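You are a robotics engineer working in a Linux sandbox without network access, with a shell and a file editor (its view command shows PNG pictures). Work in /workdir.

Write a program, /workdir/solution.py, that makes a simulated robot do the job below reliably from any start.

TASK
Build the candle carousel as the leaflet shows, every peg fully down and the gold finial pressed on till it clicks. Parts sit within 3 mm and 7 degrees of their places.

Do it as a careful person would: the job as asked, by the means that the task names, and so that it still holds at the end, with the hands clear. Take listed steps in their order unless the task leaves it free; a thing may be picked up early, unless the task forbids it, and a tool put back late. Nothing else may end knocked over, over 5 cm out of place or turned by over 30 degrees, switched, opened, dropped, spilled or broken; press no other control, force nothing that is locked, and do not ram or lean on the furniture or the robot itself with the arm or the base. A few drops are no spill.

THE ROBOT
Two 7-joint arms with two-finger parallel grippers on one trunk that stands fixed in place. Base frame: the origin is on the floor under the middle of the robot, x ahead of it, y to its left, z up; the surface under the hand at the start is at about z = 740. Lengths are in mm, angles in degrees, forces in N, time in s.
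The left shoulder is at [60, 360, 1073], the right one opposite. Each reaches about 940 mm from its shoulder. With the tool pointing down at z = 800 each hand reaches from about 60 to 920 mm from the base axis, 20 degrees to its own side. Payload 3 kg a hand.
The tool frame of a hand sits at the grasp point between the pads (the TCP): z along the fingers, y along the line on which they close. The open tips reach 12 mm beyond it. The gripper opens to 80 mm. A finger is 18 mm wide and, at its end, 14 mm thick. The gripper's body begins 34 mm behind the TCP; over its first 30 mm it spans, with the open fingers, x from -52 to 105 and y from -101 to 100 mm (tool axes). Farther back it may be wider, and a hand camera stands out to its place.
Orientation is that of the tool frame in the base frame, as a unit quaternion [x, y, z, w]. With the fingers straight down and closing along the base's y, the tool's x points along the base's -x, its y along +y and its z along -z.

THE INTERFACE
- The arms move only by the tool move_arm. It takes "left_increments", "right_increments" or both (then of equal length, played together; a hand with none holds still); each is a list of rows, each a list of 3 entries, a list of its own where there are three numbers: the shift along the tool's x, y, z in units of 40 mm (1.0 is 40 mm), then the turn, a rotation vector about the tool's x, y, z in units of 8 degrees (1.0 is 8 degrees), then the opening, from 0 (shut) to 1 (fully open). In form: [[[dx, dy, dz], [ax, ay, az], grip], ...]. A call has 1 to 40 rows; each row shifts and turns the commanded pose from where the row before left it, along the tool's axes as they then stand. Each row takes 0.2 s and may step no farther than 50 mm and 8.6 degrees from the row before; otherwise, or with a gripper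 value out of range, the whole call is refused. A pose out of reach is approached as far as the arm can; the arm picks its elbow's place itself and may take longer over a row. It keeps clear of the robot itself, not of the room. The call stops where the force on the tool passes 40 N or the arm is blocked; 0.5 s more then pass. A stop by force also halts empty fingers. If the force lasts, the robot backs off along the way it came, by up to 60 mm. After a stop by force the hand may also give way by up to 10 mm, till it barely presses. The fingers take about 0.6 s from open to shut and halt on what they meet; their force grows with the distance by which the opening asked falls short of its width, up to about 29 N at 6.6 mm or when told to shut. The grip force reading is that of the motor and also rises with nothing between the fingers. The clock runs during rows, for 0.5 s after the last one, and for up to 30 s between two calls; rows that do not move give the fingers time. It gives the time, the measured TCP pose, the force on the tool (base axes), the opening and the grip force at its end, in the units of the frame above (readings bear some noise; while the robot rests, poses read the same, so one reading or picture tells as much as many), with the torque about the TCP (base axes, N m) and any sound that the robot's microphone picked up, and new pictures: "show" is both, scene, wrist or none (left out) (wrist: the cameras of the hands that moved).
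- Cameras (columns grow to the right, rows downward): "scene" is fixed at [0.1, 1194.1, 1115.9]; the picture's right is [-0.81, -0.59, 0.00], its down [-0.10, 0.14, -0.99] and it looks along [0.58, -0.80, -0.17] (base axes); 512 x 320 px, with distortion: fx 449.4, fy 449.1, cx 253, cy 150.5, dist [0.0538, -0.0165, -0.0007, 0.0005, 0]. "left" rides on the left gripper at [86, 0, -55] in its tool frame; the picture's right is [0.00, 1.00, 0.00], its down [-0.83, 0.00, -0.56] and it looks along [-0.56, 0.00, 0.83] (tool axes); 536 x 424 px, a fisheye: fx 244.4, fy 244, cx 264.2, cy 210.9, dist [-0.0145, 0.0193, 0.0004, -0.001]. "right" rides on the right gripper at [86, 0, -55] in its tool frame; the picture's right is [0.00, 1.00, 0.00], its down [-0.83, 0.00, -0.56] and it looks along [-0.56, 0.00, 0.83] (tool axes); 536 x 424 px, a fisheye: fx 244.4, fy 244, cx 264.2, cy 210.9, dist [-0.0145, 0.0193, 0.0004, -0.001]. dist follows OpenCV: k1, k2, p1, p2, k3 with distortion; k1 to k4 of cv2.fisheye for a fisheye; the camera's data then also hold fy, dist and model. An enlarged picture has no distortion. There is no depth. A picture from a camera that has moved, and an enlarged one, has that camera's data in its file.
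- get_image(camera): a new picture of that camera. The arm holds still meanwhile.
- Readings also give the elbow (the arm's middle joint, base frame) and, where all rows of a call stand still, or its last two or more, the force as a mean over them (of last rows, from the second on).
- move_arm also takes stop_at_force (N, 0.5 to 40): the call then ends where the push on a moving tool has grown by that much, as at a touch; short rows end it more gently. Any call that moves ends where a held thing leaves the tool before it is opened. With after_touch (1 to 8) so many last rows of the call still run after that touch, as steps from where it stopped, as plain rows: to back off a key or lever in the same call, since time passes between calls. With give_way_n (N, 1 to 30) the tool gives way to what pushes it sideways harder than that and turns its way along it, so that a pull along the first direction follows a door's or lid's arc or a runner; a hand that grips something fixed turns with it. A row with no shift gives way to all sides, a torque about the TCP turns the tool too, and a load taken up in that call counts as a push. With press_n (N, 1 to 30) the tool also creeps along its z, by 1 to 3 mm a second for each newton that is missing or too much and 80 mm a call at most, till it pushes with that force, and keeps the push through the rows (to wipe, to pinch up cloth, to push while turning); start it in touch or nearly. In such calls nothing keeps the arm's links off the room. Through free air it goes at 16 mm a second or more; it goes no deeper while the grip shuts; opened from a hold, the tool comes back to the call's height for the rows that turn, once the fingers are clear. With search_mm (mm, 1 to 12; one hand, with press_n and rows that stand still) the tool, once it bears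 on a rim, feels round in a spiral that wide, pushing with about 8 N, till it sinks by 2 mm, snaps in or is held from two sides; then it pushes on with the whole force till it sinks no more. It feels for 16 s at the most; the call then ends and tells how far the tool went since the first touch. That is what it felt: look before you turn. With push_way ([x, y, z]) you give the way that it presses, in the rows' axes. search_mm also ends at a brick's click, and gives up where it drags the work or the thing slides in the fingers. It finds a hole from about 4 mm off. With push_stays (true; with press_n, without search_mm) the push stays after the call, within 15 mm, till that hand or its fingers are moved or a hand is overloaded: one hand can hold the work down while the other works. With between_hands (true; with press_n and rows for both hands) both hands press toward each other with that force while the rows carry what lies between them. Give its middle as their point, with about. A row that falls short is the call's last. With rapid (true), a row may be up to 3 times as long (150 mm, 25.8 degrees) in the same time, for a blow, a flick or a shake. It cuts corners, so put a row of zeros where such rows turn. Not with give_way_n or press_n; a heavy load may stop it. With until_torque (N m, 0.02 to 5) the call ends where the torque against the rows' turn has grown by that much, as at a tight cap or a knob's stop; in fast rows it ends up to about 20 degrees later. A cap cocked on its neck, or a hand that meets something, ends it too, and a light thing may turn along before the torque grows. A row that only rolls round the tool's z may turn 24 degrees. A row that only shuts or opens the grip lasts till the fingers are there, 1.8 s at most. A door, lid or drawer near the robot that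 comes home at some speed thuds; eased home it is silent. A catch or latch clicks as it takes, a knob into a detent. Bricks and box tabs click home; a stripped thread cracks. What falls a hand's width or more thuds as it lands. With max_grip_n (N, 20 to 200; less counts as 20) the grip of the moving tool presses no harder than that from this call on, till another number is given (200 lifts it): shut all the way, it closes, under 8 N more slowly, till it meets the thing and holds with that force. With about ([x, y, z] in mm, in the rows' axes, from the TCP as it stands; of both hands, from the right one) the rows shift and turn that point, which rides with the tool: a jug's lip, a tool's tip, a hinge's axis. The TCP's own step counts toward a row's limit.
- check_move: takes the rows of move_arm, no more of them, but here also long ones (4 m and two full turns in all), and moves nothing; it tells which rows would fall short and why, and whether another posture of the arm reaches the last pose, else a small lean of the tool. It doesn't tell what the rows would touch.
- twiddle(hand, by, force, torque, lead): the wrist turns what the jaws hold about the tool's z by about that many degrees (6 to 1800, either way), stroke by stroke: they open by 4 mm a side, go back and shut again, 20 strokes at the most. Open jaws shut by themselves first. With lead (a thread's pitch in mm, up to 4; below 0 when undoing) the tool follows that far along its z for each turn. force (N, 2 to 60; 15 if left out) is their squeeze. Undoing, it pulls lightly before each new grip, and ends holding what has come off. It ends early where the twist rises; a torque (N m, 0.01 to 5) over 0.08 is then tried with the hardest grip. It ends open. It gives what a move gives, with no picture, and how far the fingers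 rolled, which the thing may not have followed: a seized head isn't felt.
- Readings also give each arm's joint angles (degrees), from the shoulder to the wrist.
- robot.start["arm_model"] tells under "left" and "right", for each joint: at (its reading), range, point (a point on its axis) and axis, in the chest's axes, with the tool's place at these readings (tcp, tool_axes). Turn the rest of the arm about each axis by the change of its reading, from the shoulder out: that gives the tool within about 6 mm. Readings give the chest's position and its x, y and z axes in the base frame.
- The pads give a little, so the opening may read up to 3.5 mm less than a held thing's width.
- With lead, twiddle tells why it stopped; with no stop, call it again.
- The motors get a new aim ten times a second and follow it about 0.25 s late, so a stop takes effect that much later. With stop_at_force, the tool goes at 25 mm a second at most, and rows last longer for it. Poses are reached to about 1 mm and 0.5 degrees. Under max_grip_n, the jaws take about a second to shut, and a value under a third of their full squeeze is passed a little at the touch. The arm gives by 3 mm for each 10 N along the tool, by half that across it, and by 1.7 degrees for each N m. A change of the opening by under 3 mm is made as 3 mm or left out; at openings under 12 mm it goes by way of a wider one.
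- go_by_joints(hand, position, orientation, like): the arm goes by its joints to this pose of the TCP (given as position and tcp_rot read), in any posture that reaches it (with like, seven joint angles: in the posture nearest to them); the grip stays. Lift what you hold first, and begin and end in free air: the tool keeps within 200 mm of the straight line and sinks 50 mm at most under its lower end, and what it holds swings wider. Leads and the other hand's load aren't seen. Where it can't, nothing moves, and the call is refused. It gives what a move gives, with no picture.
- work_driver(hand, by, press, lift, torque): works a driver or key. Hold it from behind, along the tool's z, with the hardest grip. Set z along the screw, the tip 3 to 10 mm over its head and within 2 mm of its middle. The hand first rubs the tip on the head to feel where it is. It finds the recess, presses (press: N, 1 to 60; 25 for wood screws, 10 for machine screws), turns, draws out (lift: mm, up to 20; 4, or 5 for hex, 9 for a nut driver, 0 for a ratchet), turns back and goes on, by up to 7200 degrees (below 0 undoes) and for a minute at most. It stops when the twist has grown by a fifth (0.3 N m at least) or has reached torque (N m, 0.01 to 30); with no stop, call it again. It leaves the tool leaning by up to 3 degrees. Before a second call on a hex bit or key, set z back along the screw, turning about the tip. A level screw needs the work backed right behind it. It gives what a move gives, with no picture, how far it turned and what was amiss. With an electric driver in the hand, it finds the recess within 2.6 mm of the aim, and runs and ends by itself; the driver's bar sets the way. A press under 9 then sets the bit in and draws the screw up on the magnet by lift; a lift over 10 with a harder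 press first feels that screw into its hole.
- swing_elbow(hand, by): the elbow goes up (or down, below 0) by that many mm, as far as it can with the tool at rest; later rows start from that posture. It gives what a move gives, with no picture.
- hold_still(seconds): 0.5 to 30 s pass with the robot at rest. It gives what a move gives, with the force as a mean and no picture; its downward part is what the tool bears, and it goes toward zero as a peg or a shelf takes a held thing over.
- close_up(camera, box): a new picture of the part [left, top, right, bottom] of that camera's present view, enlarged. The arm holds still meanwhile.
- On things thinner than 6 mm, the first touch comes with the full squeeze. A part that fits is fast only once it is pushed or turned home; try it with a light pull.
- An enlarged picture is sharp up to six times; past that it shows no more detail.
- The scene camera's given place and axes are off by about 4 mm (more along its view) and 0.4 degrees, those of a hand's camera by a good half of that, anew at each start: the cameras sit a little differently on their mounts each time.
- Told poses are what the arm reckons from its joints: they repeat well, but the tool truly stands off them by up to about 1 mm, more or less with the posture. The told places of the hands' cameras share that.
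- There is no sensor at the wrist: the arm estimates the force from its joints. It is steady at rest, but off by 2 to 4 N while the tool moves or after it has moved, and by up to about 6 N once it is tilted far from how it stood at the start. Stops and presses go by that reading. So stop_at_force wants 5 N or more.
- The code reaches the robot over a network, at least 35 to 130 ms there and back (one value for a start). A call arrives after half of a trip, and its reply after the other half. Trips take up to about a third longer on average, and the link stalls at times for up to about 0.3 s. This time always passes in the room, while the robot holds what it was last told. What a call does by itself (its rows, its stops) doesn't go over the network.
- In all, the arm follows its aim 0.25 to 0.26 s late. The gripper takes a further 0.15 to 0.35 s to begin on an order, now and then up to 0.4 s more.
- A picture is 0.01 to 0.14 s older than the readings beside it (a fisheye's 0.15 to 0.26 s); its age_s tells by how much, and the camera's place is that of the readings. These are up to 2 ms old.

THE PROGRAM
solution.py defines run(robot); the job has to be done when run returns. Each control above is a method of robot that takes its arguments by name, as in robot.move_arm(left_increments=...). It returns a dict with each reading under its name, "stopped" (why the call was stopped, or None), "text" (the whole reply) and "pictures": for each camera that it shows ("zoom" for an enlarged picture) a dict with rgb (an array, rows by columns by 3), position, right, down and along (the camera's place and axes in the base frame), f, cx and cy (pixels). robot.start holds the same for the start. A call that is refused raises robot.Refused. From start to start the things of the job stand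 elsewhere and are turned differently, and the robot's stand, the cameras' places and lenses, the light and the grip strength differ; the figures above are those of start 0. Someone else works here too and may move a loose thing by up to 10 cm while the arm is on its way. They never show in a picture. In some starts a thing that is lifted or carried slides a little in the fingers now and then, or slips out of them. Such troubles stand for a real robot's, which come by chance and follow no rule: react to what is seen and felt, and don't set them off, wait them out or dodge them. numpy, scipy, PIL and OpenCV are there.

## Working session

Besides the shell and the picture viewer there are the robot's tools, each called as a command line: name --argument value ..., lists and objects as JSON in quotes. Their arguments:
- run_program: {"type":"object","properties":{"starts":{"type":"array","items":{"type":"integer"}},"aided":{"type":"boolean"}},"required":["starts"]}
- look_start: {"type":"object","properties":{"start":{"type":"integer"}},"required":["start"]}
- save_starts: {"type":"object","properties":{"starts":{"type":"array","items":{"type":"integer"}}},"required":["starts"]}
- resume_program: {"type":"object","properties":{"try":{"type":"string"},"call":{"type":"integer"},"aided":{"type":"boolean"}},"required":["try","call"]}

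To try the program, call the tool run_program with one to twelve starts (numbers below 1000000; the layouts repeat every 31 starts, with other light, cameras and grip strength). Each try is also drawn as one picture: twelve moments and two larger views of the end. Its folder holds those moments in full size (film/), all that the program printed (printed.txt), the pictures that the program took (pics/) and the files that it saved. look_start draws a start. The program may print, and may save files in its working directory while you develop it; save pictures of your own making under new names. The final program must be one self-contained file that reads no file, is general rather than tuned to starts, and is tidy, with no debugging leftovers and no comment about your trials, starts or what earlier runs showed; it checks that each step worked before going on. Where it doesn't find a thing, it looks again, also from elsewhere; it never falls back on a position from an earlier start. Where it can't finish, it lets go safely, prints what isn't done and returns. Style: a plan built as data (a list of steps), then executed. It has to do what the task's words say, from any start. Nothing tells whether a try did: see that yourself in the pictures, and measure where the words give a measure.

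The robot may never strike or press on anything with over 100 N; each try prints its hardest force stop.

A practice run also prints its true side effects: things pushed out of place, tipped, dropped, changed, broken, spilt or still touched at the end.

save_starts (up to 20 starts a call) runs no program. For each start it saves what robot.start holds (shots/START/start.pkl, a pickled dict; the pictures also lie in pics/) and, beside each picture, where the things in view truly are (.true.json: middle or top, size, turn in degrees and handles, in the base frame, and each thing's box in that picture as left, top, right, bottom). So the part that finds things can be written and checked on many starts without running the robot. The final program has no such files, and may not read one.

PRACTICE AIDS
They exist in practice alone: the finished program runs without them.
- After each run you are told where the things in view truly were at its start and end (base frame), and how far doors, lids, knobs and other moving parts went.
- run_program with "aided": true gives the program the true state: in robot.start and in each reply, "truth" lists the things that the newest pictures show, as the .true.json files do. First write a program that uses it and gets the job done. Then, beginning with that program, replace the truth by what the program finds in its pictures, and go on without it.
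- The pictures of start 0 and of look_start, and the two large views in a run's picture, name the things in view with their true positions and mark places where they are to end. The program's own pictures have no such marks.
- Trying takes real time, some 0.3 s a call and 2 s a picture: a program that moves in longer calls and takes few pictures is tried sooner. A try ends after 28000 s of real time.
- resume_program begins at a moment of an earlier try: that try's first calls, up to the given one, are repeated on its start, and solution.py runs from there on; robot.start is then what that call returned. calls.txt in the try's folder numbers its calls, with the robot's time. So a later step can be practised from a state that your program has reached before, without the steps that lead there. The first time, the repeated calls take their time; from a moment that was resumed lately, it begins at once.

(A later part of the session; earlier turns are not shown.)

```bash
cd /workdir; cat src/k_work*
```

```text
# ---------------------------------------------------------------- getting about and finding things

HIGH = 1090    # a height at which a hand and its load clear everything


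class Surveyor:
    """The two arms as they move over the table and look at it."""

    def __init__(self, robot):
        self.scene, self.arms = Scene(), [Arm(robot, 'left'), Arm(robot, 'right')]
        self.troubles = 0    # how often something has gone wrong; each time it looks from somewhere else

    def other(self, arm):
        return self.arms[arm is self.arms[0]]

    def holder(self):
        return next((arm for arm in self.arms if arm.load), None)

    def route(self, arm, start, end):
        """Stops that lead up from a pose, across over everything, and down to another."""
        ends = np.array([start, end])
        ends[:, 2, 3] = ends[:, 2, 3].max()
        rise = max(0, Room(self.scene.but()).rise(arm.line(*ends, 20), arm.points()) + 20)
        first, second = arm.drawn_in(raised(ends, rise))
        return first, first, second, second, end, end, end, end

    def unwind(self, arm, T):
        """Goes up and then by the joints, in a plain posture, to high over a pose."""
        arm.go(arm.drawn_in(raised(arm.aim, max(0, HIGH - arm.aim[2, 3]))))
        over = arm.drawn_in(raised(T, max(0, HIGH - T[2, 3])))
        if not arm.swing_to(over):
            arm.go(arm.home)
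            arm.swing_to(arm.home) or arm.lift_elbow() and arm.swing_to(arm.home)
            arm.swing_to(over)

    def fly(self, arm, T):
        """Takes the hand to a pose, over everything."""
        if arm.wound_up() or not arm.reaches(*self.route(arm, arm.aim, T)):
            self.unwind(arm, T)
            if not arm.reaches(*self.route(arm, arm.aim, T)):
                raise Trouble(f'the {arm.side} hand cannot reach its place')
        if not arm.go(*self.route(arm, arm.aim, T)):
            raise Trouble(f'the {arm.side} hand did not get to its place')

    def park(self, arm):
        if apart(arm.aim, arm.home)[0] > 20:
            self.fly(arm, arm.home)

    def travel(self, arm, T):
        """Takes the hand to a pose, by the short way if it is near and there is room."""
        distance, turning = apart(arm.aim, T)
        if distance < 60 and turning < 10 and Room(self.scene.but()).rise(arm.line(arm.aim, T, 10), arm.points(), 2) < 0:
            if arm.go(T, T, T, T, pace=30):
                return
        self.park(self.other(arm))
        self.fly(arm, T)

    def look(self, arm, T, region):
        """Two close pictures of a region: from beside a pose, then from the pose or as near above it as there is room."""
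        room = Room(self.scene.but())
        asides = pose(at=np.outer((1, -1), 38 * unit(across(T[:3, 1], UP)))) @ T
        rises = np.array([max(0, room.rise(arm.line(P, T, 10), arm.points(), 3) + 4, room.rise(P, arm.points(), 3) + 4)
                          for P in asides])
        side = np.argmin(rises / 20 + np.minimum(arm.strain(asides), 9))
        self.travel(arm, arm.drawn_in(raised(asides[side], rises[side])))
        views = [arm.zoom(region)]
        T = raised(T, max(0, room.rise(T, arm.points(), 3) + 4))
        over = raised(T, arm.aim[2, 3] - T[2, 3])
        if not arm.go(*[over] * int(rises[side] > 0), T, T, T, T, pace=30):
            raise Trouble(f'the {arm.side} hand did not get to its place')
        return views + [arm.zoom(region)]

    def sheets(self, centre, half, attempt=0, count=2):
        """Sharp pictures of the square of table round a point; each attempt takes them from other places."""
        arm, views = self.holder() or self.arms[int(centre[1] < 0)], []
        centre = np.array([*centre[:2], TABLE + 8])
        for side in (1, -1)[:count]:
            aside = carry(turn('z', 50 * attempt), (0, 100 * side * arm.sign, 0))
            self.travel(arm, arm.station(centre + aside, 390))
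            views.append(arm.sheet(centre, half))
        return views

    def overview(self, attempt):
        """Finds the table, the trays, the plinth and the leaflet from high above."""
        views = []
        for arm in self.arms:
            station = arm.station(np.array([700 - 50 * attempt, (250 + 40 * attempt) * arm.sign, TABLE]), 460)
            arm.go(raised(arm.aim, max(0, HIGH - arm.aim[2, 3])), station)
            if arm.mount is MOUNT:
                arm.calibrate()
            views.append(mosaic(arm.view(), [], np.array([700, 270 * arm.sign, TABLE + 8]), 540, 1.5))
        self.scene.find_table(views)
        return all([self.scene.search(kind, views, 0.15) for kind in FITTINGS])

    def survey(self):
        """Finds everything on the table."""
        scene = self.scene
        any(self.overview(attempt) and all(arm.mount is not MOUNT for arm in self.arms) for attempt in range(3))
        boards = sorted(scene.all(*TRAYS), key=lambda t: t.T[1, 3])
        if len(boards) < 2 or not scene.all(PLINTH):
            raise Trouble('the trays and the plinth were not found')
        scene.table[:max(0, int(scene.front()) - 80 - CORNER[0])] = 0
        sheets = []
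        for tray, board in zip((RIGHT_TRAY, LEFT_TRAY), boards):
            sheets.append(self.sheets(board.T[:3, 3], 250))
            board.kind = tray
            scene.correct(board, product(board.T, FLIPS), sheets[-1])
            for kind in PARTS:
                if (kind in (TURNTABLE, PILLAR, CANOPY, SNOWMAN)) == (tray is LEFT_TRAY):
                    scene.search(kind, sheets[-1])
        (plinth,) = scene.all(PLINTH)
        sheets.append(self.sheets(plinth.T[:3, 3], 150, count=1))
        scene.correct(plinth, product(plinth.T, round_about(12)[:4]), sheets[-1])
        for kind in PARTS:
            if not any(scene.search(kind, views) for views in sheets):
                self.look_for(kind)

    def scan(self, centre, attempt):
        """Looks over the table round a point, for things that have gone from there and for things that are missing."""
        scene, views = self.scene, self.sheets(centre, 250, attempt)
        for thing in scene.all(*TRAYS, PLINTH):
            if norm((thing.middle - centre)[:2]) < 200:
                scene.follow(thing, views)
        near = [t for t in scene.all(*PARTS, state='loose') if np.abs(t.middle - centre)[:2].max() < 220]
        scene.forget([t for t in near if refine(t.kind, t.T, views, scene.but(t), 1.5, FREE)[0] < 0.3])
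        for kind in PARTS:
            scene.search(kind, views)

    def look_for(self, kind):
        """Looks for the missing things of a kind: where they were lost, then all over the table; tells if all are known."""
        scene, lost = self.scene, self.scene.all(kind, state='lost')
        scene.forget(lost)
        trays = [t.middle for t in sorted(scene.all(*TRAYS), key=lambda t: t.T[1, 3])]
        places = [t.middle for t in lost] + trays[::-1 if kind in (TURNTABLE, PILLAR, CANOPY, SNOWMAN) else 1]
        plinth = scene.all(PLINTH)[0].middle
        places += [plinth * (0, 1, 1) + (trays[0][0] - 40, y, 0) for y in (0, 520, -520)]
        for attempt, centre in enumerate(places[:1] * len(lost) + places):
            if len(scene.all(kind)) < kind.count:
                self.scan(centre, attempt + len(scene.ghosts) + 1)
        if len(scene.all(kind)) < kind.count:
            scene.ghosts.clear()
        return len(scene.all(kind)) == kind.count
```

```bash
cd /workdir; cat src/l_build*
```

```text
# ---------------------------------------------------------------- building

def plinth_move(scene, arms):
    """The slide that takes the plinth to where both arms reach all round it, clear of everything else."""
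    (plinth,) = scene.all(PLINTH)
    free = cv2.distanceTransform(np.uint8(Room(scene.but(plinth)).maps[1] < TABLE + 1), cv2.DIST_L2, 5)
    on_table = cv2.distanceTransform(scene.table, cv2.DIST_L2, 5)
    moves = np.mgrid[-170:41:5, -150:151:5, 0:1].reshape(3, -1).T
    track = plinth.T[:3, 3] + moves[:, None] * np.linspace(0, 1, 12)[:, None]
    ends = track[:, -1]
    beyond = np.max([norm((ends - arm.shoulder)[:, :2], axis=1) for arm in arms], 0) - 720
    cost = np.maximum(beyond, 0) + 0.1 * norm(moves, axis=1) + 0.3 * np.maximum(125 - free[cells(ends)], 0)
    for thing in scene.all(HUB, FINIAL, VANE):
        cost += 0.3 * np.maximum(190 - norm((ends - thing.middle)[:, :2], axis=1), 0)
    cost[(free[cells(track)].min(1) < min(102, free[cells(plinth.T[:3, 3])])) | (on_table[cells(ends)] < 97)] = np.inf
    cost[norm(moves, axis=1) == 0] -= 12
    return pose(at=moves[cost.argmin()] * np.isfinite(cost.min()))


def is_in(step, T, seat):
    """Whether a part at T is in the seat, if not yet fully down."""
    off, fold = (T - seat)[:3, 3], step.kind.fold
    twist = abs(wrap(heading(T) - heading(seat), 360 / fold)) if fold and norm(step.seats[0, :2, 3]) else 0
    return norm(off[:2]) < 4 and -4 < off[2] < min(step.depth, 12) - 3 and angle(T[:3, 2], UP) < 14 and twist < 12


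# Where to try for a hole: along the camera's line of sight, which is the least sure, and across it.
PECKS = np.array([(0, 0), (-1.3, 0), (1.3, 0), (-2.6, 0), (2.6, 0), (0, 1.2), (0, -1.2), (-3.9, 0), (3.9, 0)])


class Workshop(Surveyor):
    """The two arms as they take the parts and set them in."""

    def __init__(self, robot):
        super().__init__(robot)
        self.wanted = SAME    # the seat that the part in the hand is meant for
        self.places = {}      # where each tray stood before it was slid

    # Sliding and turning

    def shove(self, thing, move, handle):
        """Slides or turns a thing where it stands, by a handle, and leaves it level."""
        scene, grips, ways = self.scene, grips_of(handle.kind), []
        tools = (handle.T @ likenesses(handle.kind))[None] @ grips['tool'][:, None]
        before, after, around = Room(scene.but(handle)), Room(scene.but(*scene.carried_by(thing))), Room(scene.but())
        for arm in self.arms:
            cost = after.cost(arm, move @ tools, grips, before.cost(arm, tools, grips, grips['cost'][:, None], around))
            best = np.unravel_index(cost.argmin(), cost.shape)
            ways.append((cost[best], arm, grips[best[0]], tools[best]))
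        cost, arm, grip, tool = min(ways, key=lambda way: way[0])
        if not np.isfinite(cost):
            raise Trouble(f'there is no way to take hold of the {handle.kind.name}')
        arm.opening, arm.trying, start = grip['opening'] + 2, tool, thing.T
        if (seen := scene.locate_base(thing, self.look(arm, raised(tool, 45), round_of(tool[:3, 3], 65)))) is None:
            self.scan(thing.middle, self.troubles)
            raise Trouble(f'the {thing.kind.name} is not where it was')
        tool, goal = seen @ inv(start) @ tool, thing.T @ inv(start) @ move @ start
        if not self.close_on(arm, tool, grip['width'], 3):
            raise Trouble(f'the fingers missed the {handle.kind.name}')
        start = arm.aim
        arm.go(*[goal @ inv(seen) @ start] * 3, pace=8)
        change = arm.aim @ inv(start) @ seen @ inv(thing.T)
        for other in scene.carried_by(thing):
            other.T = change @ other.T
        arm.fingers(grip['opening'] + 2)
        arm.go(arm.aim @ shift(z=-APPROACH), *[raised(arm.aim @ shift(z=-APPROACH), 25)] * 4, pace=12)
        T = scene.locate_base(thing, [arm.zoom(round_of((change @ tool)[:3, 3], 65))])
        if T is None or np.greater(apart(thing.T, goal), (10, 2.5 if thing.kind in PARTS else 10)).any():
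            raise Trouble(f'the {thing.kind.name} did not follow the hand')

    def draw_near(self):
        """Slides the plinth by a cup to a good place."""
        (plinth,), move = self.scene.all(PLINTH), plinth_move(self.scene, self.arms)
        if norm(move[:3, 3]) > 10:
            self.shove(plinth, move, plinth)

    def slide_back(self):
        """Slides the trays back to where they stood."""
        for tray, T in self.places.items():
            if apart(tray.T, T)[0] > 33:
                self.shove(tray, T @ inv(tray.T), tray)

    def look_over(self, base):
        """Two pictures of the whole carousel from above, and the pose of a base on it, as it leans."""
        arm = self.arms[self.troubles % 2]
        points = np.vstack([t.points[::20] for t in self.scene.carried_by(base.root)])
        arm.opening = 80
        views = self.look(arm, arm.station(base.root.T[:3, 3] + 130 * UP, 210), points)
        if self.scene.locate_base(base.root, views) is None or (T := self.scene.locate_base(base, views)) is None:
            self.scan(base.middle, self.troubles)
            raise Trouble(f'the {base.kind.name} is not where it was')
        return views, T

    def true_up(self, kind):
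        """Turns a base that spins freely to the heading that the leaflet shows, and levels it."""
        (base,) = self.scene.all(kind)
        lean = angle(self.look_over(base)[1][:3, 2], UP)
        off = wrap(heading(seats_of(self.scene, step_of(base))[0]) - heading(base.T), 360 / kind.fold)
        LOG.append((kind.name, off, SAME, f'heading lean {lean:.1f}'))  #DEV
        if abs(off) > 2 or lean > 1.2:
            self.shove(base, spin(off * UP, base.T[:3, 3]), (self.scene.all(FINIAL, state='built') or [base])[0])

    # Taking

    def fetch(self, step):
        """Takes up a part for the step, after a close look at it."""
        scene, grasp, seen = self.scene, None, []
        for _ in range(8):
            things = scene.all(step.kind, state='loose')
            strays = [t for t in things if norm((t.middle - scene.all(PLINTH)[0].middle)[:2]) < 100]
            planner, (tray,) = Planner(scene, self.arms, step), scene.all(RIGHT_TRAY)
            last, grasp = grasp, planner.choose(strays or things, grasp)
            if grasp is None:
                if (move := planner.tray_move(tray, things)) is not None:
                    self.places.setdefault(tray, tray.T)
                    return self.shove(tray, move, tray)
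                thing = next((t for t in strays or things if seen.count(t) < 2), None)
                if thing is None:
                    break
                arm = self.arms[int(thing.middle[1] < 0)]
                arm.opening, hover = 80, arm.station(thing.middle, 190)
            else:
                arm, thing, self.wanted = grasp.arm, grasp.thing, grasp.seat
                if last and last.thing is thing and last.arm is arm and apart(last.tool, grasp.tool)[1] < 35:
                    return self.take(grasp)
                arm.opening, hover = grasp.grip['opening'] + 10, raised(grasp.tool @ shift(z=-APPROACH), 25)
                arm.trying = grasp.tool
            seen.append(thing)
            if not scene.review(thing, self.look(arm, hover, round_of(thing.points[::20], 10))):
                thing.state = 'lost'
                scene.ghosts.append(thing)
                raise Trouble(f'a {step.kind.name} is not where it was')
            for seat in free_seats(scene, step):
                if is_in(step, thing.T, seat):
                    return self.finish(arm, step, thing, seat)
        raise Trouble(f'there is no way to take a {step.kind.name}')

    def close_on(self, arm, tool, width, leeway):
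        """Brings the fingers in along their line and shuts them; tells whether they hold something that wide."""
        near, opening = tool @ shift(z=-APPROACH), arm.opening
        over = raised(near, max(arm.aim[2, 3] - near[2, 3], 0))
        self.travel(arm, over)
        arm.go(near, near, pace=24)
        any(arm.go(tool, tool, pace=3, stop_at_force=8) for _ in range(2))
        if apart(arm.told(), tool)[0] < 2.5:
            arm.fingers(0)
            if max(width - 3, 0.7) < arm.width() < width + leeway:
                return True
            arm.fingers(opening)
        arm.go(near, over, pace=12)
        return False

    def take(self, grasp):
        arm, thing, hold = grasp.arm, grasp.thing, grasp.grip.copy()
        arm.opening, arm.trying = hold['opening'], grasp.tool
        if not self.close_on(arm, grasp.tool, hold['width'], hold['opening'] - hold['width'] - 5):
            raise Trouble(f'the fingers missed a {thing.kind.name}')
        miss = shift(*(inv(grasp.tool) @ arm.told())[:3, 3] * (1, 0, 1))
        hold['tool'], hold['held'] = hold['tool'] @ miss, hold['held'] @ miss
        arm.load, arm.hold, arm.heard, thing.state = thing, hold, '', 'held'
        arm.go(raised(arm.aim, 16), pace=6)
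        arm.go(*[raised(arm.aim, 30)] * 2, pace=24)
        self.check_grip(arm, arm.view_load())

    def check_grip(self, arm, view, solids=NOTHING):
        """Sees how the part sits in the fingers, and tells if it shows well; a grip that is amiss is no longer firm."""
        hold, shape = arm.hold, arm.load.kind.shape
        solids, view = place_planes(inv(view.tool), solids), view.within(view.tool)
        slack, wide = (0.2, 0.1, 0.3, 2, 2, 2), (1.5, 0.1, 3, 2, 8, 2) if hold['firm'] else (3, 0.5, 3, 10, 10, 10)

        def near(guess):
            return locate(shape, inv(guess), [view], solids, slack, wide, guess[:3, 3])
        guesses = [hold['held']] + [hold['tool']] * bool(apart(hold['held'], hold['tool'])[1] > 4)
        score, T = max(map(near, guesses), key=lambda pair: pair[0])
        if score < 0.42:
            slid = hold['held'] @ product(shift([-5, 0, 5]), shift(z=[-10, -5, 0, 5]), turn('y', np.arange(-60, 61, 10)))
            again = near(max(slid, key=lambda guess: rate(shape, inv(guess)[None], [view], 2, solids)[0]))
            score, T = again if again[0] > score + 0.06 else (score, T)
        LOG.append((arm.load.kind.name, score, hold['held'] @ T, f'grip w{arm.width()}'))  #DEV
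        if score > 0.2:
            hold['tool'] = hold['held'] = inv(T)
        hold['firm'] &= score > 0.2 and abs(arm.width() + 0.5 - hold['width']) < 2.2
        arm.load.T = arm.told() @ inv(hold['held'])
        return score > 0.3

    # Changing the grip

    def lay_down(self, arm, T):
        """Lets go of the part on the table."""
        if T is None:
            T = Planner(self.scene, self.arms, step_of(arm.load)).laying(arm, anyhow=True)
        if T is None:
            raise Trouble(f'there is no room to lay down a {arm.load.kind.name}')
        tool = arm.trying = T @ arm.hold['held']
        self.travel(arm, raised(tool, 15))
        arm.lower(tool[2, 3], 8, 4)
        thing, arm.load = arm.load, None
        thing.state, thing.T, thing.layings = 'loose', T, thing.layings + 1
        arm.failures.append(tool)
        arm.fingers(min(arm.hold['opening'] + 4, 80))
        arm.go(arm.aim @ shift(z=-APPROACH), pace=8)

    def hand_over(self, giver, meeting, grip):
        """Passes the part to the other hand."""
        taker, thing = self.other(giver), giver.load
        giver.trying, taker.opening = meeting, grip['opening']
        self.travel(giver, meeting)
        self.check_grip(giver, giver.view_load())
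        tool = taker.trying = thing.T @ grip['held']
        self.fly(taker, taker.drawn_in(tool @ shift(z=-130)))
        try:
            taker.go(*[tool @ shift(z=-35)] * 3, pace=24)
            view = taker.zoom(round_of(thing.points[::20], 5))
            fingers = place_planes(giver.told(), hand_shape(round(giver.width())).solids)
            score, T = locate(thing.kind.shape, thing.T, [view], fingers, (1, 1, 1, 1.5, 1.5, 1.5), (2, 2, 2, 2, 2, 2))
            LOG.append((thing.kind.name, score, pose(at=carry(T, grip['held'][:3, 3]) - tool[:3, 3]) @ pose((T @ inv(thing.T))[:3, :3]), 'meeting'))  #DEV
            tool = (T if score > 0.25 else thing.T) @ grip['held']
            taker.go(*[tool @ shift(z=-APPROACH)] * 2)
            if any(taker.go(tool, tool, pace=3, stop_at_force=8) for _ in range(2)):
                taker.fingers(0)
            if abs(taker.width() - grip['width']) > 3:
                taker.fingers(grip['opening'])
                raise Trouble(f'the {taker.side} hand did not get hold of the {thing.kind.name}')
            giver.load, taker.load, taker.hold, taker.heard = None, thing, grip.copy(), ''
            giver.fingers(giver.hold['opening'])
        finally:
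            leaver = giver if taker.load else taker
            leaver.go(leaver.aim @ shift(z=-30), pace=10)
            leaver.go(leaver.drawn_in(leaver.aim @ shift(z=-100)))
        self.check_grip(taker, taker.view_load())

    # Setting in

    def sight(self, arm, step, own, views, touching=False):
        """Where pictures of the part over its base show a seat (own is that seat in the base's axes)."""
        scene, (base,), held = self.scene, self.scene.all(step.base), arm.hold['held'].copy()
        self.check_grip(arm, views[-1])
        if not arm.hold['firm'] or np.greater(apart(held, arm.hold['held']), (6, 8)).any():
            raise Trouble(f'the {step.kind.name} has shifted in the fingers')
        for view in views:
            view.hand = np.concatenate([view.hand, place_planes(view.tool @ inv(arm.hold['held']), step.kind.shape.solids)])
        if (T := scene.locate_base(base, views)) is None:
            self.scan(base.middle, self.troubles)
            raise Trouble(f'the {base.kind.name} is not where it was')
        mouth = carry(T @ own, step.mouth)
        gap, ray = (carry(arm.load.T, step.tip) - mouth)[2], unit(mouth - views[-1].eye)
        if touching and abs(gap) < 6:
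            mouth += ray * gap * ray[2] / (ray[2] ** 2 + 0.09)
        seat = pose(at=mouth - step.mouth) @ turn('z', heading(T @ own))
        if touching: LOG.append((step.kind.name, gap, pose(at=mouth - carry(arm.load.T, step.tip)) @ pose(at=(0, 0, 0)), f'touch ray {unit(ray).round(2)}'))  #DEV
        tool = seat @ arm.hold['held']
        if np.greater(apart(tool, arm.trying), (4, 4)).any():
            if np.isinf(Room(scene.but(), True).cost(arm, tool[None, None], arm.hold[None], 0)).any():
                raise Trouble(f'there is no room for the hand over the {base.kind.name}')
        return seat

    def feel_in(self, arm, step, own):
        """Lowers the part gently into its seat; each time that it meets a rim, it looks how far it is off."""
        scene, (base,), kind = self.scene, self.scene.all(step.base), step.kind
        above, around = raised(base.T @ own, step.depth + step.gap), round_of(carry(base.T @ own, step.mouth), 28)
        views = self.look(arm, above @ arm.hold['held'], np.vstack([around, carry(above, kind.points)]))
        seat, height, tried = self.sight(arm, step, own, views), step.depth + 8, [np.zeros(3)]
        for _ in PECKS:
            tool = seat @ arm.hold['held']
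            way = unit(across((seat - tool @ MOUNT)[:3, 3], UP))
            starts = pose(at=PECKS @ [way, np.cross(UP, way)] + height * UP) @ tool
            start = starts[norm((starts[:, None, :3, 3] - tried)[..., :2], axis=2).min(1).clip(0, 0.6).argmax()]
            top = max(start[2, 3], arm.aim[2, 3])
            arm.go(*[raised(T, top - T[2, 3]) for T in (arm.aim, start, start)], start, start, pace=12)
            height = arm.lower(tool[2, 3] - 2, 5) - tool[2, 3]
            tried.append(arm.told()[:3, 3])
            LOG.append((kind.name, height, pose(at=(arm.told() - start)[:3, 3] * (1, 1, 0)), f'down {((start - tool)[:3, 3] @ way):.1f} {((start - tool)[:3, 3] @ np.cross(UP, way)):.1f} ' + arm.heard))  #DEV
            if height < min(step.depth, 12) - 4.5:
                if kind is VANE and self.check_grip(arm, arm.view_load(), solids_of(scene.but(), seat[:3, 3])):
                    if angle(arm.load.T[:3, 2], UP) > 9:
                        raise Trouble(f'the {kind.name} has tipped in the fingers')
                return
            view = arm.zoom(np.vstack([around, carry(raised(seat, height), kind.points)]))
            seat = self.sight(arm, step, own, [view], touching=True)
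            height = (arm.load.T - seat)[2, 3] + 5
        arm.load.misses += 1
        arm.hold['firm'] = arm.load.misses % 2
        raise Trouble(f'the {kind.name} did not go in')

    def look_at_seat(self, arm, thing, seat):
        """Sees how a part stands in its seat."""
        shape, solids = thing.kind.shape, solids_of(self.scene.but(thing), seat[:3, 3])
        views = [arm.zoom(round_of(thing.points[::20], 6))]
        score, thing.T = locate(shape, thing.T, views, solids, (0.7, 0.7, 2, 3, 3, 3), (1, 1, 4, 4, 4, 4), np.zeros(3))
        LOG.append((thing.kind.name, score, pose(at=(thing.T - seat)[:3, 3]) @ pose((thing.T @ inv(seat))[:3, :3]), 'seated'))  #DEV
        if score < 0.2 or not is_in(step_of(thing), thing.T, seat):
            raise Trouble(f'the {thing.kind.name} does not show in its seat')

    def press(self, arm, step, thing):
        """Presses a part home with the end of a finger."""
        knob = carry(thing.T, step.knob)
        tools = pose(at=knob) @ product(tipped(0, -10, -20), round_about(24), DOWN, shift(0, 7, -12))
        cost = Room(self.scene.but(), True).cost(arm, raised(tools, 5)[None], np.zeros(1, GRIP), 0)[0]
        cost += apart(tools, arm.aim)[1] / 90 + angle(tools[:, :3, 2], -UP) / 5
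        if not np.isfinite(cost.min()):
            raise Trouble(f'there is no room to press on the {step.kind.name}')
        tool = arm.trying = tools[cost.argmin()]
        arm.opening = 0
        self.travel(arm, raised(tool, 15))
        arm.go(*[raised(tool, 6)] * 2)
        force = 26 if step.clicks else 10
        height = arm.lower(tool[2, 3] - step.depth - force / 2, force) - tool[2, 3]
        LOG.append((step.kind.name, height, SAME, 'pressed ' + arm.heard))  #DEV
        arm.go(*[raised(tool, 25)] * 3, pace=12)

    def finish(self, arm, step, thing, seat):
        """Presses a part that is in its seat, till it has clicked or shows fully down."""
        for presses in range(3):
            high, lean = (thing.T - seat)[2, 3], angle(thing.T[:3, 2], UP)
            play = 3 * step.sag + presses
            if 'snap' in arm.heard if step.clicks else high < 2.2 + 0.4 * play and lean < 5 + play:
                thing.state, thing.T, (thing.base,) = 'built', seat @ turn('y', step.sag), self.scene.all(step.base)
                return
            if presses < 2:
                self.press(arm, step, thing)
                if not step.clicks:
                    self.look_at_seat(arm, thing, seat)
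        raise Trouble(f'the {step.kind.name} does not go fully down')

    def set_in(self, arm, step, seat):
        """Sets the part that is held into a seat, lets go and checks that it stays there."""
        thing, (base,), arm.trying = arm.load, self.scene.all(step.base), seat @ arm.hold['held']
        own = inv(base.T) @ seat
        try:
            self.feel_in(arm, step, own)
        except Trouble:
            arm.go(raised(arm.aim, 20), pace=5)
            raise
        seat = base.T @ own
        arm.load, thing.state, thing.T = None, 'loose', seat @ turn('y', step.sag)
        arm.fingers(min(arm.width() + 10, 80))
        arm.go(*[raised(arm.aim, 35)] * 4, pace=12)
        self.look_at_seat(arm, thing, seat)
        self.finish(arm, step, thing, seat)

    # The steps

    def advance(self, step):
        """Does the next thing that a step needs."""
        scene, arm = self.scene, self.holder()
        if arm is None:
            if scene.all(step.kind, state='lost') or not scene.all(step.kind, state='loose'):
                self.look_for(step.kind)
            if not scene.all(step.kind, state='loose'):
                raise Trouble(f'a {step.kind.name} was not found')
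            return self.fetch(step)
        planner = Planner(scene, self.arms, step)
        if (seat := planner.seat_for(arm, self.wanted)) is not None:
            return self.set_in(arm, step, seat)
        if not arm.load.layings % 2 and (T := planner.laying(arm, final=True)) is not None:
            return self.lay_down(arm, T)
        if way := planner.handover(arm):
            return self.hand_over(arm, *way)
        return self.lay_down(arm, planner.laying(arm))

    def attempt(self, action, *arguments):
        """Does something; if it goes wrong, says so and has the arms avoid that pose. Tells whether it went well."""
        for arm in self.arms:
            arm.trying = None
        try:
            action(self, *arguments)
        except Trouble as trouble:
            print(f'{trouble}.')
            LOG.append((str(trouble), 0, SAME, 'TROUBLE'))  #DEV
            self.troubles += 1
            for arm in self.arms:
                arm.failures += [arm.trying] * (arm.trying is not None)
            return False
        return True

    def missing(self, step):
        return step.kind.count - len(self.scene.all(step.kind, state='built'))

    def build(self, step):
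        """Works at a step of the leaflet till it is done or has gone wrong too often."""
        limit = self.troubles + 8 + step.kind.count
        for _ in range(12 + 8 * step.kind.count):
            if self.missing(step) and self.troubles < limit:
                self.attempt(Workshop.advance, step)
        if self.missing(step):
            raise Trouble(f'{self.missing(step)} x {step.kind.name} could not be set in')

    def inspect(self):
        """Looks the carousel over; a part that does not show in its seat is looked at closely and set in anew."""
        scene, (hub,) = self.scene, self.scene.all(HUB)
        views, leaning = self.look_over(hub)
        for thing in scene.all(CANDLE, FINIAL, VANE, state='built'):
            solids, slack = solids_of(scene.but(thing), thing.middle), (1, 1, 1, 2, 2, 2)
            seat = leaning @ inv(hub.T) @ thing.T if thing.base is hub else thing.T
            score, T = locate(thing.kind.shape, seat, views, solids, slack, slack, np.zeros(3))
            shown = views[-1].visible(thing.points[::9], solids).mean()
            LOG.append((thing.kind.name, score, inv(seat) @ T, f'inspect {shown:.2f}'))  #DEV
            if shown > 0.6 and (score < 0.17 or (thing.kind is VANE and not is_in(step_of(thing), T, seat))):
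                thing.state, thing.base = 'loose', None
        for step in STEPS:
            self.build(step)

    def put_away(self):
        """Lays down what a hand still holds."""
        if arm := self.holder():
            self.lay_down(arm, Planner(self.scene, self.arms, step_of(arm.load)).laying(arm))

    def withdraw(self):
        for arm in self.arms:
            self.park(arm)


# ---------------------------------------------------------------- the plan

@dataclass
class Task:
    words: str
    action: object
    arguments: tuple = ()
    tries: int = 3
    basic: bool = False      # what follows builds on it
    tidying: bool = False    # it is done even if the building has had to stop


def make_plan():
    plan = [Task('find the parts', Workshop.survey, tries=1, basic=True),
            Task('bring the plinth within reach', Workshop.draw_near)]
    for step in STEPS:
        plan.append(Task(f'set in {step.kind.count} x {step.kind.name}', Workshop.build, (step,), tries=1, basic=True))
        if step.base is TURNTABLE:
            plan.append(Task('turn the snowmen toward the candles', Workshop.true_up, (TURNTABLE,)))
    return plan + [Task('look the carousel over', Workshop.inspect),
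                   Task('turn the vanes as the leaflet shows', Workshop.true_up, (HUB,)),
                   Task('lay down what is still held', Workshop.put_away, tidying=True),
                   Task('slide the trays back', Workshop.slide_back, tidying=True),
                   Task('take the hands away', Workshop.withdraw, tidying=True)]


def run(robot):
    work, undone = Workshop(robot), []
    for task in make_plan():
        skipped = any(earlier.basic for earlier in undone) and not task.tidying
        if skipped or not any(work.attempt(task.action, *task.arguments) for _ in range(task.tries)):
            undone.append(task)
    print('Not done: ' + '; '.join(task.words for task in undone) + '.' if undone else 'The carousel is built.')
```

```bash
cd /workdir; cat dev/t_flip.py; cat dev/dbg.py; cat dev/lg.sh; cat dev/t_hub.py | head -50; cat dev/build.sh; cat dev/t_plan.py; cat dev/lay.txt | head -40; ls
```

```text
exec(open('/workdir/dev/t_hub.py').read().split("\nif __name__")[0])
OVER=spin((180,0,0),(0,0,4.85))
def tenon(ch): return Shape(0.5).block(np.vstack([corners((-5,5),(-2.45,2.45),(0.01,-12+ch[0])),corners((-5+ch[1],5-ch[1]),(-2.45+ch[2],2.45-ch[2]),(-12,))]),WOOD)
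TEN=tenon((2.5,1.2,1))
TEN.edges=TEN.edges[TEN.edges[:,2]<-.5]
def evidence(P,views,solids,reach=.5):
    S=np.concatenate([place_planes(P,VANE.shape.solids[[0,2]]),solids])
    n=sum(len(edges_in(v,TEN,P,S)) for v in views)/len(views)/100
    return n,rate(TEN,P[None],views,reach,S,300)[0]
if __name__=='__main__':
  ims=[];lab=[]
  for run,ns in pairs(r"fetch \['vane'\]",('022','023','024')):
    views=[load_view(run,n) for n in ns]; v=views[-1]
    c=[t for t in v.things if t.kind is VANE and t.state=='loose' and v.holds(v.project(t.middle))]
    if not c: continue
    t=min(c,key=lambda t:norm(v.project(t.middle)-v.size/2)); others=[o for o in v.things if o is not t]
    if t.racked and int(ns[0])%3: continue
    solids=solids_of(others,t.middle)
    sc,T=refine(VANE,t.T,views,others,2,FREE); sc2,T2=refine(VANE,T@OVER,views,others,1,FREE)
    a,b=evidence(T,views,solids),evidence(T@OVER,views,solids)
    print(run,ns,'z %.2f'%T[2,2],'score %.2f %.2f'%(sc,sc2),'as is %.2f %.2f'%a,'flipped %.2f %.2f'%b,flush=True)
    if not t.racked:
        c=v.project(carry(T,(5,0,5))).astype(int).clip(90,np.array(v.size)-90); im=draw3(v,[Thing(VANE,T)],2.)[2*c[1]-180:2*c[1]+180,2*c[0]-180:2*c[0]+180]; ims.append(im); lab.append(run[2:]+' '+ns[1])
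  grid(ims,5,labels=lab)


# ---- dev hooks
import pickle, traceback, base64, zlib, time
np.set_printoptions(precision=2, suppress=True, linewidth=200)
RESUME = None
ABORT, LONGEST_RUN = 7, 3000
#RESUME#
KN = {k.name: k for k in FITTINGS + PARTS}
class Spy:
    def __init__(s, robot): s.r, s.n, s.start, s.Refused = robot, 0, robot.start, robot.Refused
    def __getattr__(s, name):
        def call(**kw):
            try: out = getattr(s.r, name)(**kw)
            except s.Refused as e:
                log(f'  REFUSED {name} {e}'); s.n += 1; raise
            s.n += 1
            if 'truth' in out: s.truth = out['truth']
            if name in ('move_arm', 'hold_still', 'go_by_joints'):
                side = kw.get('hand', 'left' if 'left_increments' in kw else 'right'); opts = {k: v for k, v in kw.items() if 'incr' not in k and k != 'push_way' and name != 'go_by_joints'}
                snd = [f'{k}={out[k]}' for k in out if 'sound' in k or 'heard' in k]
                log(f"  #{s.n} t{out['t']} {side[0]} n{len(kw.get(side + '_increments', []))} {np.array(out[side + '_position'])} F{np.array(out[side + '_ft_force'])} w{out[side + '_width']} {'q' + str(np.round(out[side + '_joint angles']).astype(int)) if len(kw.get(side + '_increments', [])) not in range(1, 14) else ''} {opts or ''} {(out['stopped'] or '')[:60]} {' '.join(snd)}" + (' JOINTS' if name == 'go_by_joints' else ''), 1 if snd or name == 'go_by_joints' else 2)
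                if snd or out['stopped']: log('     ' + out['text'].replace('\n', ' | ')[:900], 3)
            return out
        return call
def log(text, level=1):
    open('log.txt', 'a').write(f'{level} {text}\n')
class Log(list):
    def append(s, x):
        n, score, T, tag = x
        if isinstance(tag, str) or tag: log(f'    {tag if isinstance(tag, str) else "found"} {n} {score:.2f} {T[:3, 3].round(1)} {rotation_of(T).round(1)}')
LOG = Log()
def state_of(w):
    th = w.scene.things; ix = lambda t: None if t is None else th.index(t)
    return dict(table=np.packbits(w.scene.table), things=[(t.kind.name, t.T, t.state, ix(t.base)) for t in th], wanted=w.wanted,
                arms=[(a.mount, a.opening, ix(a.load), None if a.hold is None else {k: np.array(a.hold[k]) for k in GRIP.names}) for a in w.arms])
def hold_of(g):
    if g is None or not isinstance(g, dict): return None
    h = np.zeros(1, GRIP)[0]
    for k in g: h[k] = g[k]
    return h
def restore(w, d):
    w.scene.table = np.unpackbits(d['table']).reshape(CELLS); th = w.scene.things = [Thing(KN[n], T, st) for n, T, st, b in d['things']]
    w.wanted = d.get('wanted', SAME)
    for t, r in zip(th, d['things']): t.base = None if r[3] is None else th[r[3]]
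    for a, (m, o, l, g) in zip(w.arms, d['arms']): a.mount, a.opening, a.load, a.hold = m, o, None if l is None else th[l], hold_of(g)
def hook(spy):
    def checkpoint(name):
        real = getattr(Workshop, name)
        def f(self, *a, **k):
            spy.w = self
            if name != 'survey': pickle.dump(state_of(self), open(f'cp{spy.n}.pkl', 'wb'))
            extra = ''
            if name == 'take': g = a[0]; extra = f"{g.arm.side} {g.thing.kind.name} at {g.thing.middle.round()} tilt {angle(g.tool[:3, 2], -UP):.0f} twist {apart(g.grip['tool'], g.grip['held'])[1]:.0f} w{g.grip['width']} firm {g.grip['firm']} {g.grip['held'][:3, 3]}"
            if name == 'set_in': extra = f"{a[2][:3, 3].round()} tilt {angle((a[2] @ a[0].hold['held'])[:3, 2], -UP):.0f} blind {blindness(a[1], a[0].hold):.1f}"
            if name == 'lay_down' and a[1] is not None: extra = f"{a[1][:3, 3].round()} z {a[1][:3, 2]}"
            log(f'CP {spy.n} {name} {[x.kind.name for x in a if hasattr(x, "kind")] or ""} {extra} real {time.time() - T0:.0f}')
            if name == 'survey' and RESUME: return restore(self, RESUME[1])
            if name == 'draw_near' and RESUME and (self.scene.all(*PARTS, state='built') or self.holder()): return
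            if name == 'true_up' and RESUME and a[0] is TURNTABLE and (self.scene.all(PILLAR, state='built') or self.holder()): return
            if self.troubles >= ABORT or time.time() - T0 > LONGEST_RUN or max([t.layings for t in self.scene.things] + [0]) > 3: raise RuntimeError('dev abort')
            return real(self, *a, **k)
        setattr(Workshop, name, f)
    for name in ('survey', 'fetch', 'take', 'draw_near', 'set_in', 'press', 'unwind', 'hand_over', 'lay_down', 'look_for', 'scan', 'inspect', 'shove', 'true_up', 'put_away'):
        if hasattr(Workshop, name): checkpoint(name)
    for name in ('zoom', 'sheet'):
        def wrap_(real):
            def f(self, *a):
                v = real(self, *a)
                pic = dict(v.picture, rgb=np.uint8(np.clip(v.picture['rgb'], 0, 255)))
                if not (v.tool is not None and getattr(self, 'tiling', 0)):
                    pickle.dump((pic, v.T, v.hand, v.tool, self.side, state_of(spy.w)), open(f'v{spy.n}{"s" if v.tool is None else ""}.pkl', 'wb'))
                    log(f'  #{spy.n} picture', 2)
                return v
            def g(self, *a):
                self.tiling = 1
                try: return f(self, *a)
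                finally: self.tiling = 0
            return f if name == 'zoom' else g
        setattr(Arm, name, wrap_(getattr(Arm, name)))
T0 = time.time()
real_run = run
def run(robot):
    global RESUME
    spy = Spy(robot)
    if RESUME:
        RESUME = pickle.loads(zlib.decompress(base64.b64decode(RESUME))); spy.n = RESUME[0]; spy.start = {**spy.hold_still(seconds=0.5), **RESUME[2]}
    pickle.dump(spy.start, open('start.pkl', 'wb'))
    hook(spy)
    try:
        if 'experiment' in globals():
            w = Workshop(spy); w.survey(); experiment(w, spy)
        else:
            real_run(spy)
    except Exception:
        log(traceback.format_exc()); print(traceback.format_exc()[-600:])
    pickle.dump(state_of(spy.w), open('end.pkl', 'wb')); print('built', len(spy.w.scene.all(*PARTS, state='built')), 'real', round(time.time() - T0))
#!/bin/bash
# usage: lg.sh run from_pattern  -> level 1 log from the first line matching
grep '^1' /workdir/runs/$1/log.txt | grep -v -e found -e sweep | cut -c3-170 | sed -e 's/ \[0. 0. 0.\]//g' -e 's/^    / /' | sed -n "/${2:-CP}/,/${3:-NEVERMATCH}/p"
exec(open('/workdir/dev/show.py').read().split("\nif __name__")[0])
import os,re
def pairs(pattern,runs=('019','022','023')):
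    out=[]
    for run in sorted(os.listdir('/workdir/runs')):
        if run[:3] not in runs or not os.path.exists(f'/workdir/runs/{run}/log.txt'): continue
        L=open(f'/workdir/runs/{run}/log.txt').read().split('\n')
        for i,l in enumerate(L):
            if l.startswith('1 CP') and re.search(pattern,l):
                ns=[]
                for m in L[i+1:]:
                    if 'CP ' in m or 'TROUBLE' in m or len(ns)==2: break
                    k=re.match(r'2   #(\d+) picture',m)
                    if k: ns.append(k.group(1))
                if len(ns)==2: out.append((run,ns))
    return out
def resid(shape,T,views,solids):
    c=0;n=0
    for v in views:
        rows=edges_in(v,shape,T,solids)
        if len(rows)<5: continue
        sc=v.scale(carry(T,shape.middle)); _,_,off,st=trace(v,rows,max(0.4*sc,1.)); c+=np.sum(st/(1+(off/sc/0.12)**2)); n+=len(rows)
    return c/n
if __name__=='__main__':
    P=pairs(r"set_in \['finial'\]")
    for run,ns in P:
        views=[load_view(run,n) for n in ns]; v=views[-1]
        hub=[t for t in v.things if t.kind is HUB][0]; fin=[t for t in v.things if t.kind is FINIAL][0]
        if v.st['arms'][v.side=='right'][2] is None: continue
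        held=v.st['arms'][v.side=='right'][3]['held']
        for w in views: w.hand=np.concatenate([w.hand,place_planes(w.tool@inv(held),FINIAL.shape.solids)])
        ray=unit(across(hub.T[:3,3]-v.eye,UP)); line=f'{run} {ns} '
        for R in (27.4,27.6,27.8,28,28.2):
            sh=Shape(1).lathe([(R,0,RED),(R,24,RED),(3,24,WOOD),(3,31,WOOD),(2,33,WOOD)])
            for T in round_about(6): sh.slot(carry(T,[(13.9,-2.6,24),(24.1,-2.6,24),(24.1,2.6,24),(13.9,2.6,24)]))
            sc,T=locate(sh,hub.T,views,NOTHING,(2,2,.7,1.5,1.5,3),(5,5,.7,1.5,1.5,8))
            T1=fit(sh,T,views[-1:],(.6,.4,.3),(2,2,.7,1.5,1.5,3))
            line+=f'| {R} {resid(sh,T,views,NOTHING):.2f} {(T-hub.T)[:3,3]@ray:.1f} {(T1-T)[:3,3]@ray:.1f} z{T[2,3]:.1f} '
        print(line)
#!/bin/bash
# usage: build.sh [extra files]  -> solution.py ; FINAL=1 strips the #DEV lines
cd /workdir
if [ -n "$FINAL" ]; then cat src/[a-y]_*.py | grep -v '#DEV$' > solution.py; else cat src/[a-y]_*.py "$@" > solution.py; fi
python3 -c "import ast;ast.parse(open('solution.py').read())" && wc -l solution.py
exec(open('dev/t_find.py').read().split("if __name__")[0])
def place_plinth(sc,arms):
    pl=sc.all(PLINTH)[0]
    if 'plinth_move' in globals(): pl.T=plinth_move(sc,arms)@pl.T; return
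    p=pl.T[:2,3]; mid=np.mean([t.T[1,3] for t in sc.all(LEFT_TRAY,RIGHT_TRAY)]); y=np.clip(0,mid-50,mid+50); pl.T[:2,3]=min(p[0],60+np.sqrt(720**2-(360+abs(y))**2)),y
def simulate(sc,arms,s,stop=None):
    place_plinth(sc,arms); pl=sc.all(PLINTH)[0]
    line=f'{s} {pl.T[:2,3].round()} h{heading(pl.T)%120:.0f}:'; t0=time.time()
    for step in STEPS:
        line+=f' | {step.kind.name[:4]}'; n=0
        while things:=sc.all(step.kind,state='loose'):
            if stop and stop(step,things): return step,things
            P=Planner(sc,arms,step); G=P.choose(things); seat=None; n+=1
            if G is None and n<step.kind.count+6 and (mv:=P.tray_move(tray:=sc.all(RIGHT_TRAY)[0],things)) is not None:
                line+=f' SLIDE{mv[:2,3]}'
                for o in sc.carried_by(tray): o.T=mv@o.T
                continue
            if G and n<step.kind.count+6:
                t=G.thing; arm=G.arm; arm.load,arm.hold,t.state=t,G.grip.copy(),'held'
                line+=f' {arm.side[0]}{angle(G.tool[:3,2],-UP):.0f}'+(f'w{G.grip["width"]}' if step.kind in (VANE,SNOWMAN) else '')+(f'r{apart(G.grip["tool"],G.grip["held"])[1]:.0f}' if apart(G.grip["tool"],G.grip["held"])[1]>1 else '')+('^' if step.kind is VANE and t.T[2,2]<.99 else '')+('' if G.grip['firm'] else '~')
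                P=Planner(sc,arms,step); T=None
                for _ in range(3):
                    seat=P.seat_for(arm,G.seat)
                    if seat is not None:
                        line+=f'/{angle((seat@arm.hold["held"])[:3,2],-UP):.0f}'+('B' if blindness(step,arm.hold)>1 else ''); break
                    T=P.laying(arm,True)
                    if T is not None: break
                    way=P.handover(arm)
                    if way is None: T=P.laying(arm,False); line+='!' if T is not None else '!!'; T=P.laying(arm,anyhow=True) if T is None else T; break
                    arm.load=None; arm=arms[arm is arms[0]]; arm.load,arm.hold=t,way[1]; line+=f'>H{way[1]["width"]}'
                arm.load=None
                if seat is None:
                    if T is not None:
                        line+=f'>L{T[:2,3].round()}'; t.T,t.state=surfaced(t.kind,raised(T,-12),T[:3,3]+1000*UP,sc.but()),'loose'; continue
                    line+='>STUCK'; seat=P.seats[0]
            else:
                t=things[0]; seat=P.seats[0]; line+=f' NONE{t.middle.round()}t{angle(t.T[:3,2],UP):.0f}'
            t.T=seat; t.state='built'; t.base=sc.all(step.base)[0]
    print(line,f'{time.time()-t0:.0f}s',flush=True)
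if __name__=='__main__':
  for s in map(int,sys.argv[1:]):
    simulate(load_scene(f'/tmp/scene{s}.pkl'),[arm_of(s,k) for k in ('left','right')],s)
== start 0 [528.2, 239.8, 1013.3] [525.9, -153.1, 1023.4] [1.0000e-01 1.1941e+03 1.1159e+03]
   canopy [142, 127, 8] (767,348,760 y-90 t0)
   hub [55, 55, 33] (878,-264,764 y133 t0)
   pillar [17, 17, 104] (630,490,801 y-90 t0) (685,490,801 y-90 t0) (740,490,801 y-90 t0)
   plinth [190, 190, 33] (740,99,756 y-93 t0)
   snowman [23, 23, 60] (610,325,778 y141 t0) (587,283,770 y3 t0) (886,341,778 y-94 t0)
   turntable [89, 89, 140] (892,527,818 y158 t0)
   vane [110, 33, 28] (609,-180,763 y-82 t3) (658,-173,763 y-82 t3) (708,-166,763 y-82 t3) (742,-350,751 y-23 t23) (807,-152,763 y-82 t3) (857,-145,763 y-82 t3)
== start 1 [490.6, 223.5, 1007.7] [365.2, -648.7, 1011.6] [-239.4 1946.1 1723.6]
   canopy [142, 127, 8] (772,217,760 y-92 t0)
   hub [55, 55, 33] (824,-396,764 y34 t0)
   pillar [17, 17, 104] (640,364,801 y-92 t0) (695,362,801 y-92 t0) (750,360,801 y-92 t0)
   plinth [190, 190, 33] (683,-17,756 y162 t0)
   snowman [23, 23, 60] (885,437,770 y137 t0) (583,293,753 y-87 t101) (700,471,751 y170 t94)
   turntable [89, 89, 140] (839,332,819 y-92 t0)
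   vane [110, 33, 28] (580,-220,746 y-110 t33) (668,-252,763 y-92 t3) (718,-254,763 y-92 t3) (768,-256,763 y-92 t3) (818,-258,763 y-92 t3) (868,-259,763 y-92 t3)
== start 2 [518.3, 295.0, 986.4] [535.5, -178.6, 1085.0] [ 580.5 1067.1 1083.3]
   canopy [142, 127, 8] (767,398,760 y-90 t0)
   hub [55, 55, 33] (859,-253,764 y-114 t0)
   pillar [17, 17, 104] (630,540,801 y-90 t0) (685,540,801 y-90 t0) (740,540,801 y-90 t0)
   plinth [190, 190, 33] (761,140,756 y-179 t0)
   snowman [23, 23, 60] (588,552,770 y-170 t0) (704,402,762 y-100 t76) (628,327,778 y151 t0)
   turntable [89, 89, 140] (920,492,807 y-88 t18)
   vane [110, 33, 28] (594,-74,763 y-91 t3) (644,-75,763 y-91 t3) (644,-249,758 y-22 t80) (717,-33,750 y-97 t25) (794,-77,763 y-91 t3) (844,-78,763 y-91 t3)
== start 3 [513.5, 346.9, 1025.9] [562.5, -137.7, 1028.0] [ 160.7 -607.4 1079. ]
   canopy [142, 127, 8] (767,398,760 y-90 t0)
   hub [55, 55, 33] (828,-250,764 y20 t0)
   pillar [17, 17, 104] (630,540,801 y-90 t0) (685,540,801 y-90 t0) (740,540,801 y-90 t0)
   plinth [190, 190, 33] (764,139,756 y-85 t0)
   snowman [23, 23, 60] (589,441,770 y3 t0) (585,572,770 y-47 t0) (863,344,778 y-64 t0)
   turntable [89, 89, 140] (821,549,818 y-113 t0)
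   vane [110, 33, 28] (620,-99,763 y-90 t3) (670,-99,763 y-90 t3) (720,-99,763 y-90 t3) (770,-99,763 y-90 t3) (820,-99,763 y-90 t3) (870,-99,763 y-90 t3)
== start 4 [646.4, 243.5, 1040.3] [495.6, -169.5, 1083.2] [ 345.4 -782.9 1163.6]
   canopy [142, 127, 8] (767,298,760 y-90 t0)
   hub [55, 55, 33] (847,-327,764 y158 t0)
   pillar [17, 17, 104] (630,440,801 y-90 t0) (685,440,801 y-90 t0) (740,440,801 y-90 t0)
   plinth [190, 190, 33] (724,52,756 y-81 t0)
   snowman [23, 23, 60] (588,245,770 y23 t0) (884,154,751 y0 t94) (693,282,759 y90 t94)
   turntable [89, 89, 140] (903,371,810 y-109 t0)
   vane [110, 33, 28] (586,-156,754 y-110 t27) (661,-156,763 y-98 t4) (711,-163,763 y-98 t3) (760,-171,763 y-98 t3) (810,-178,763 y-98 t3) (859,-185,763 y-98 t3)
dev
pics
runs
shots
solution.py
src
start0
view
```

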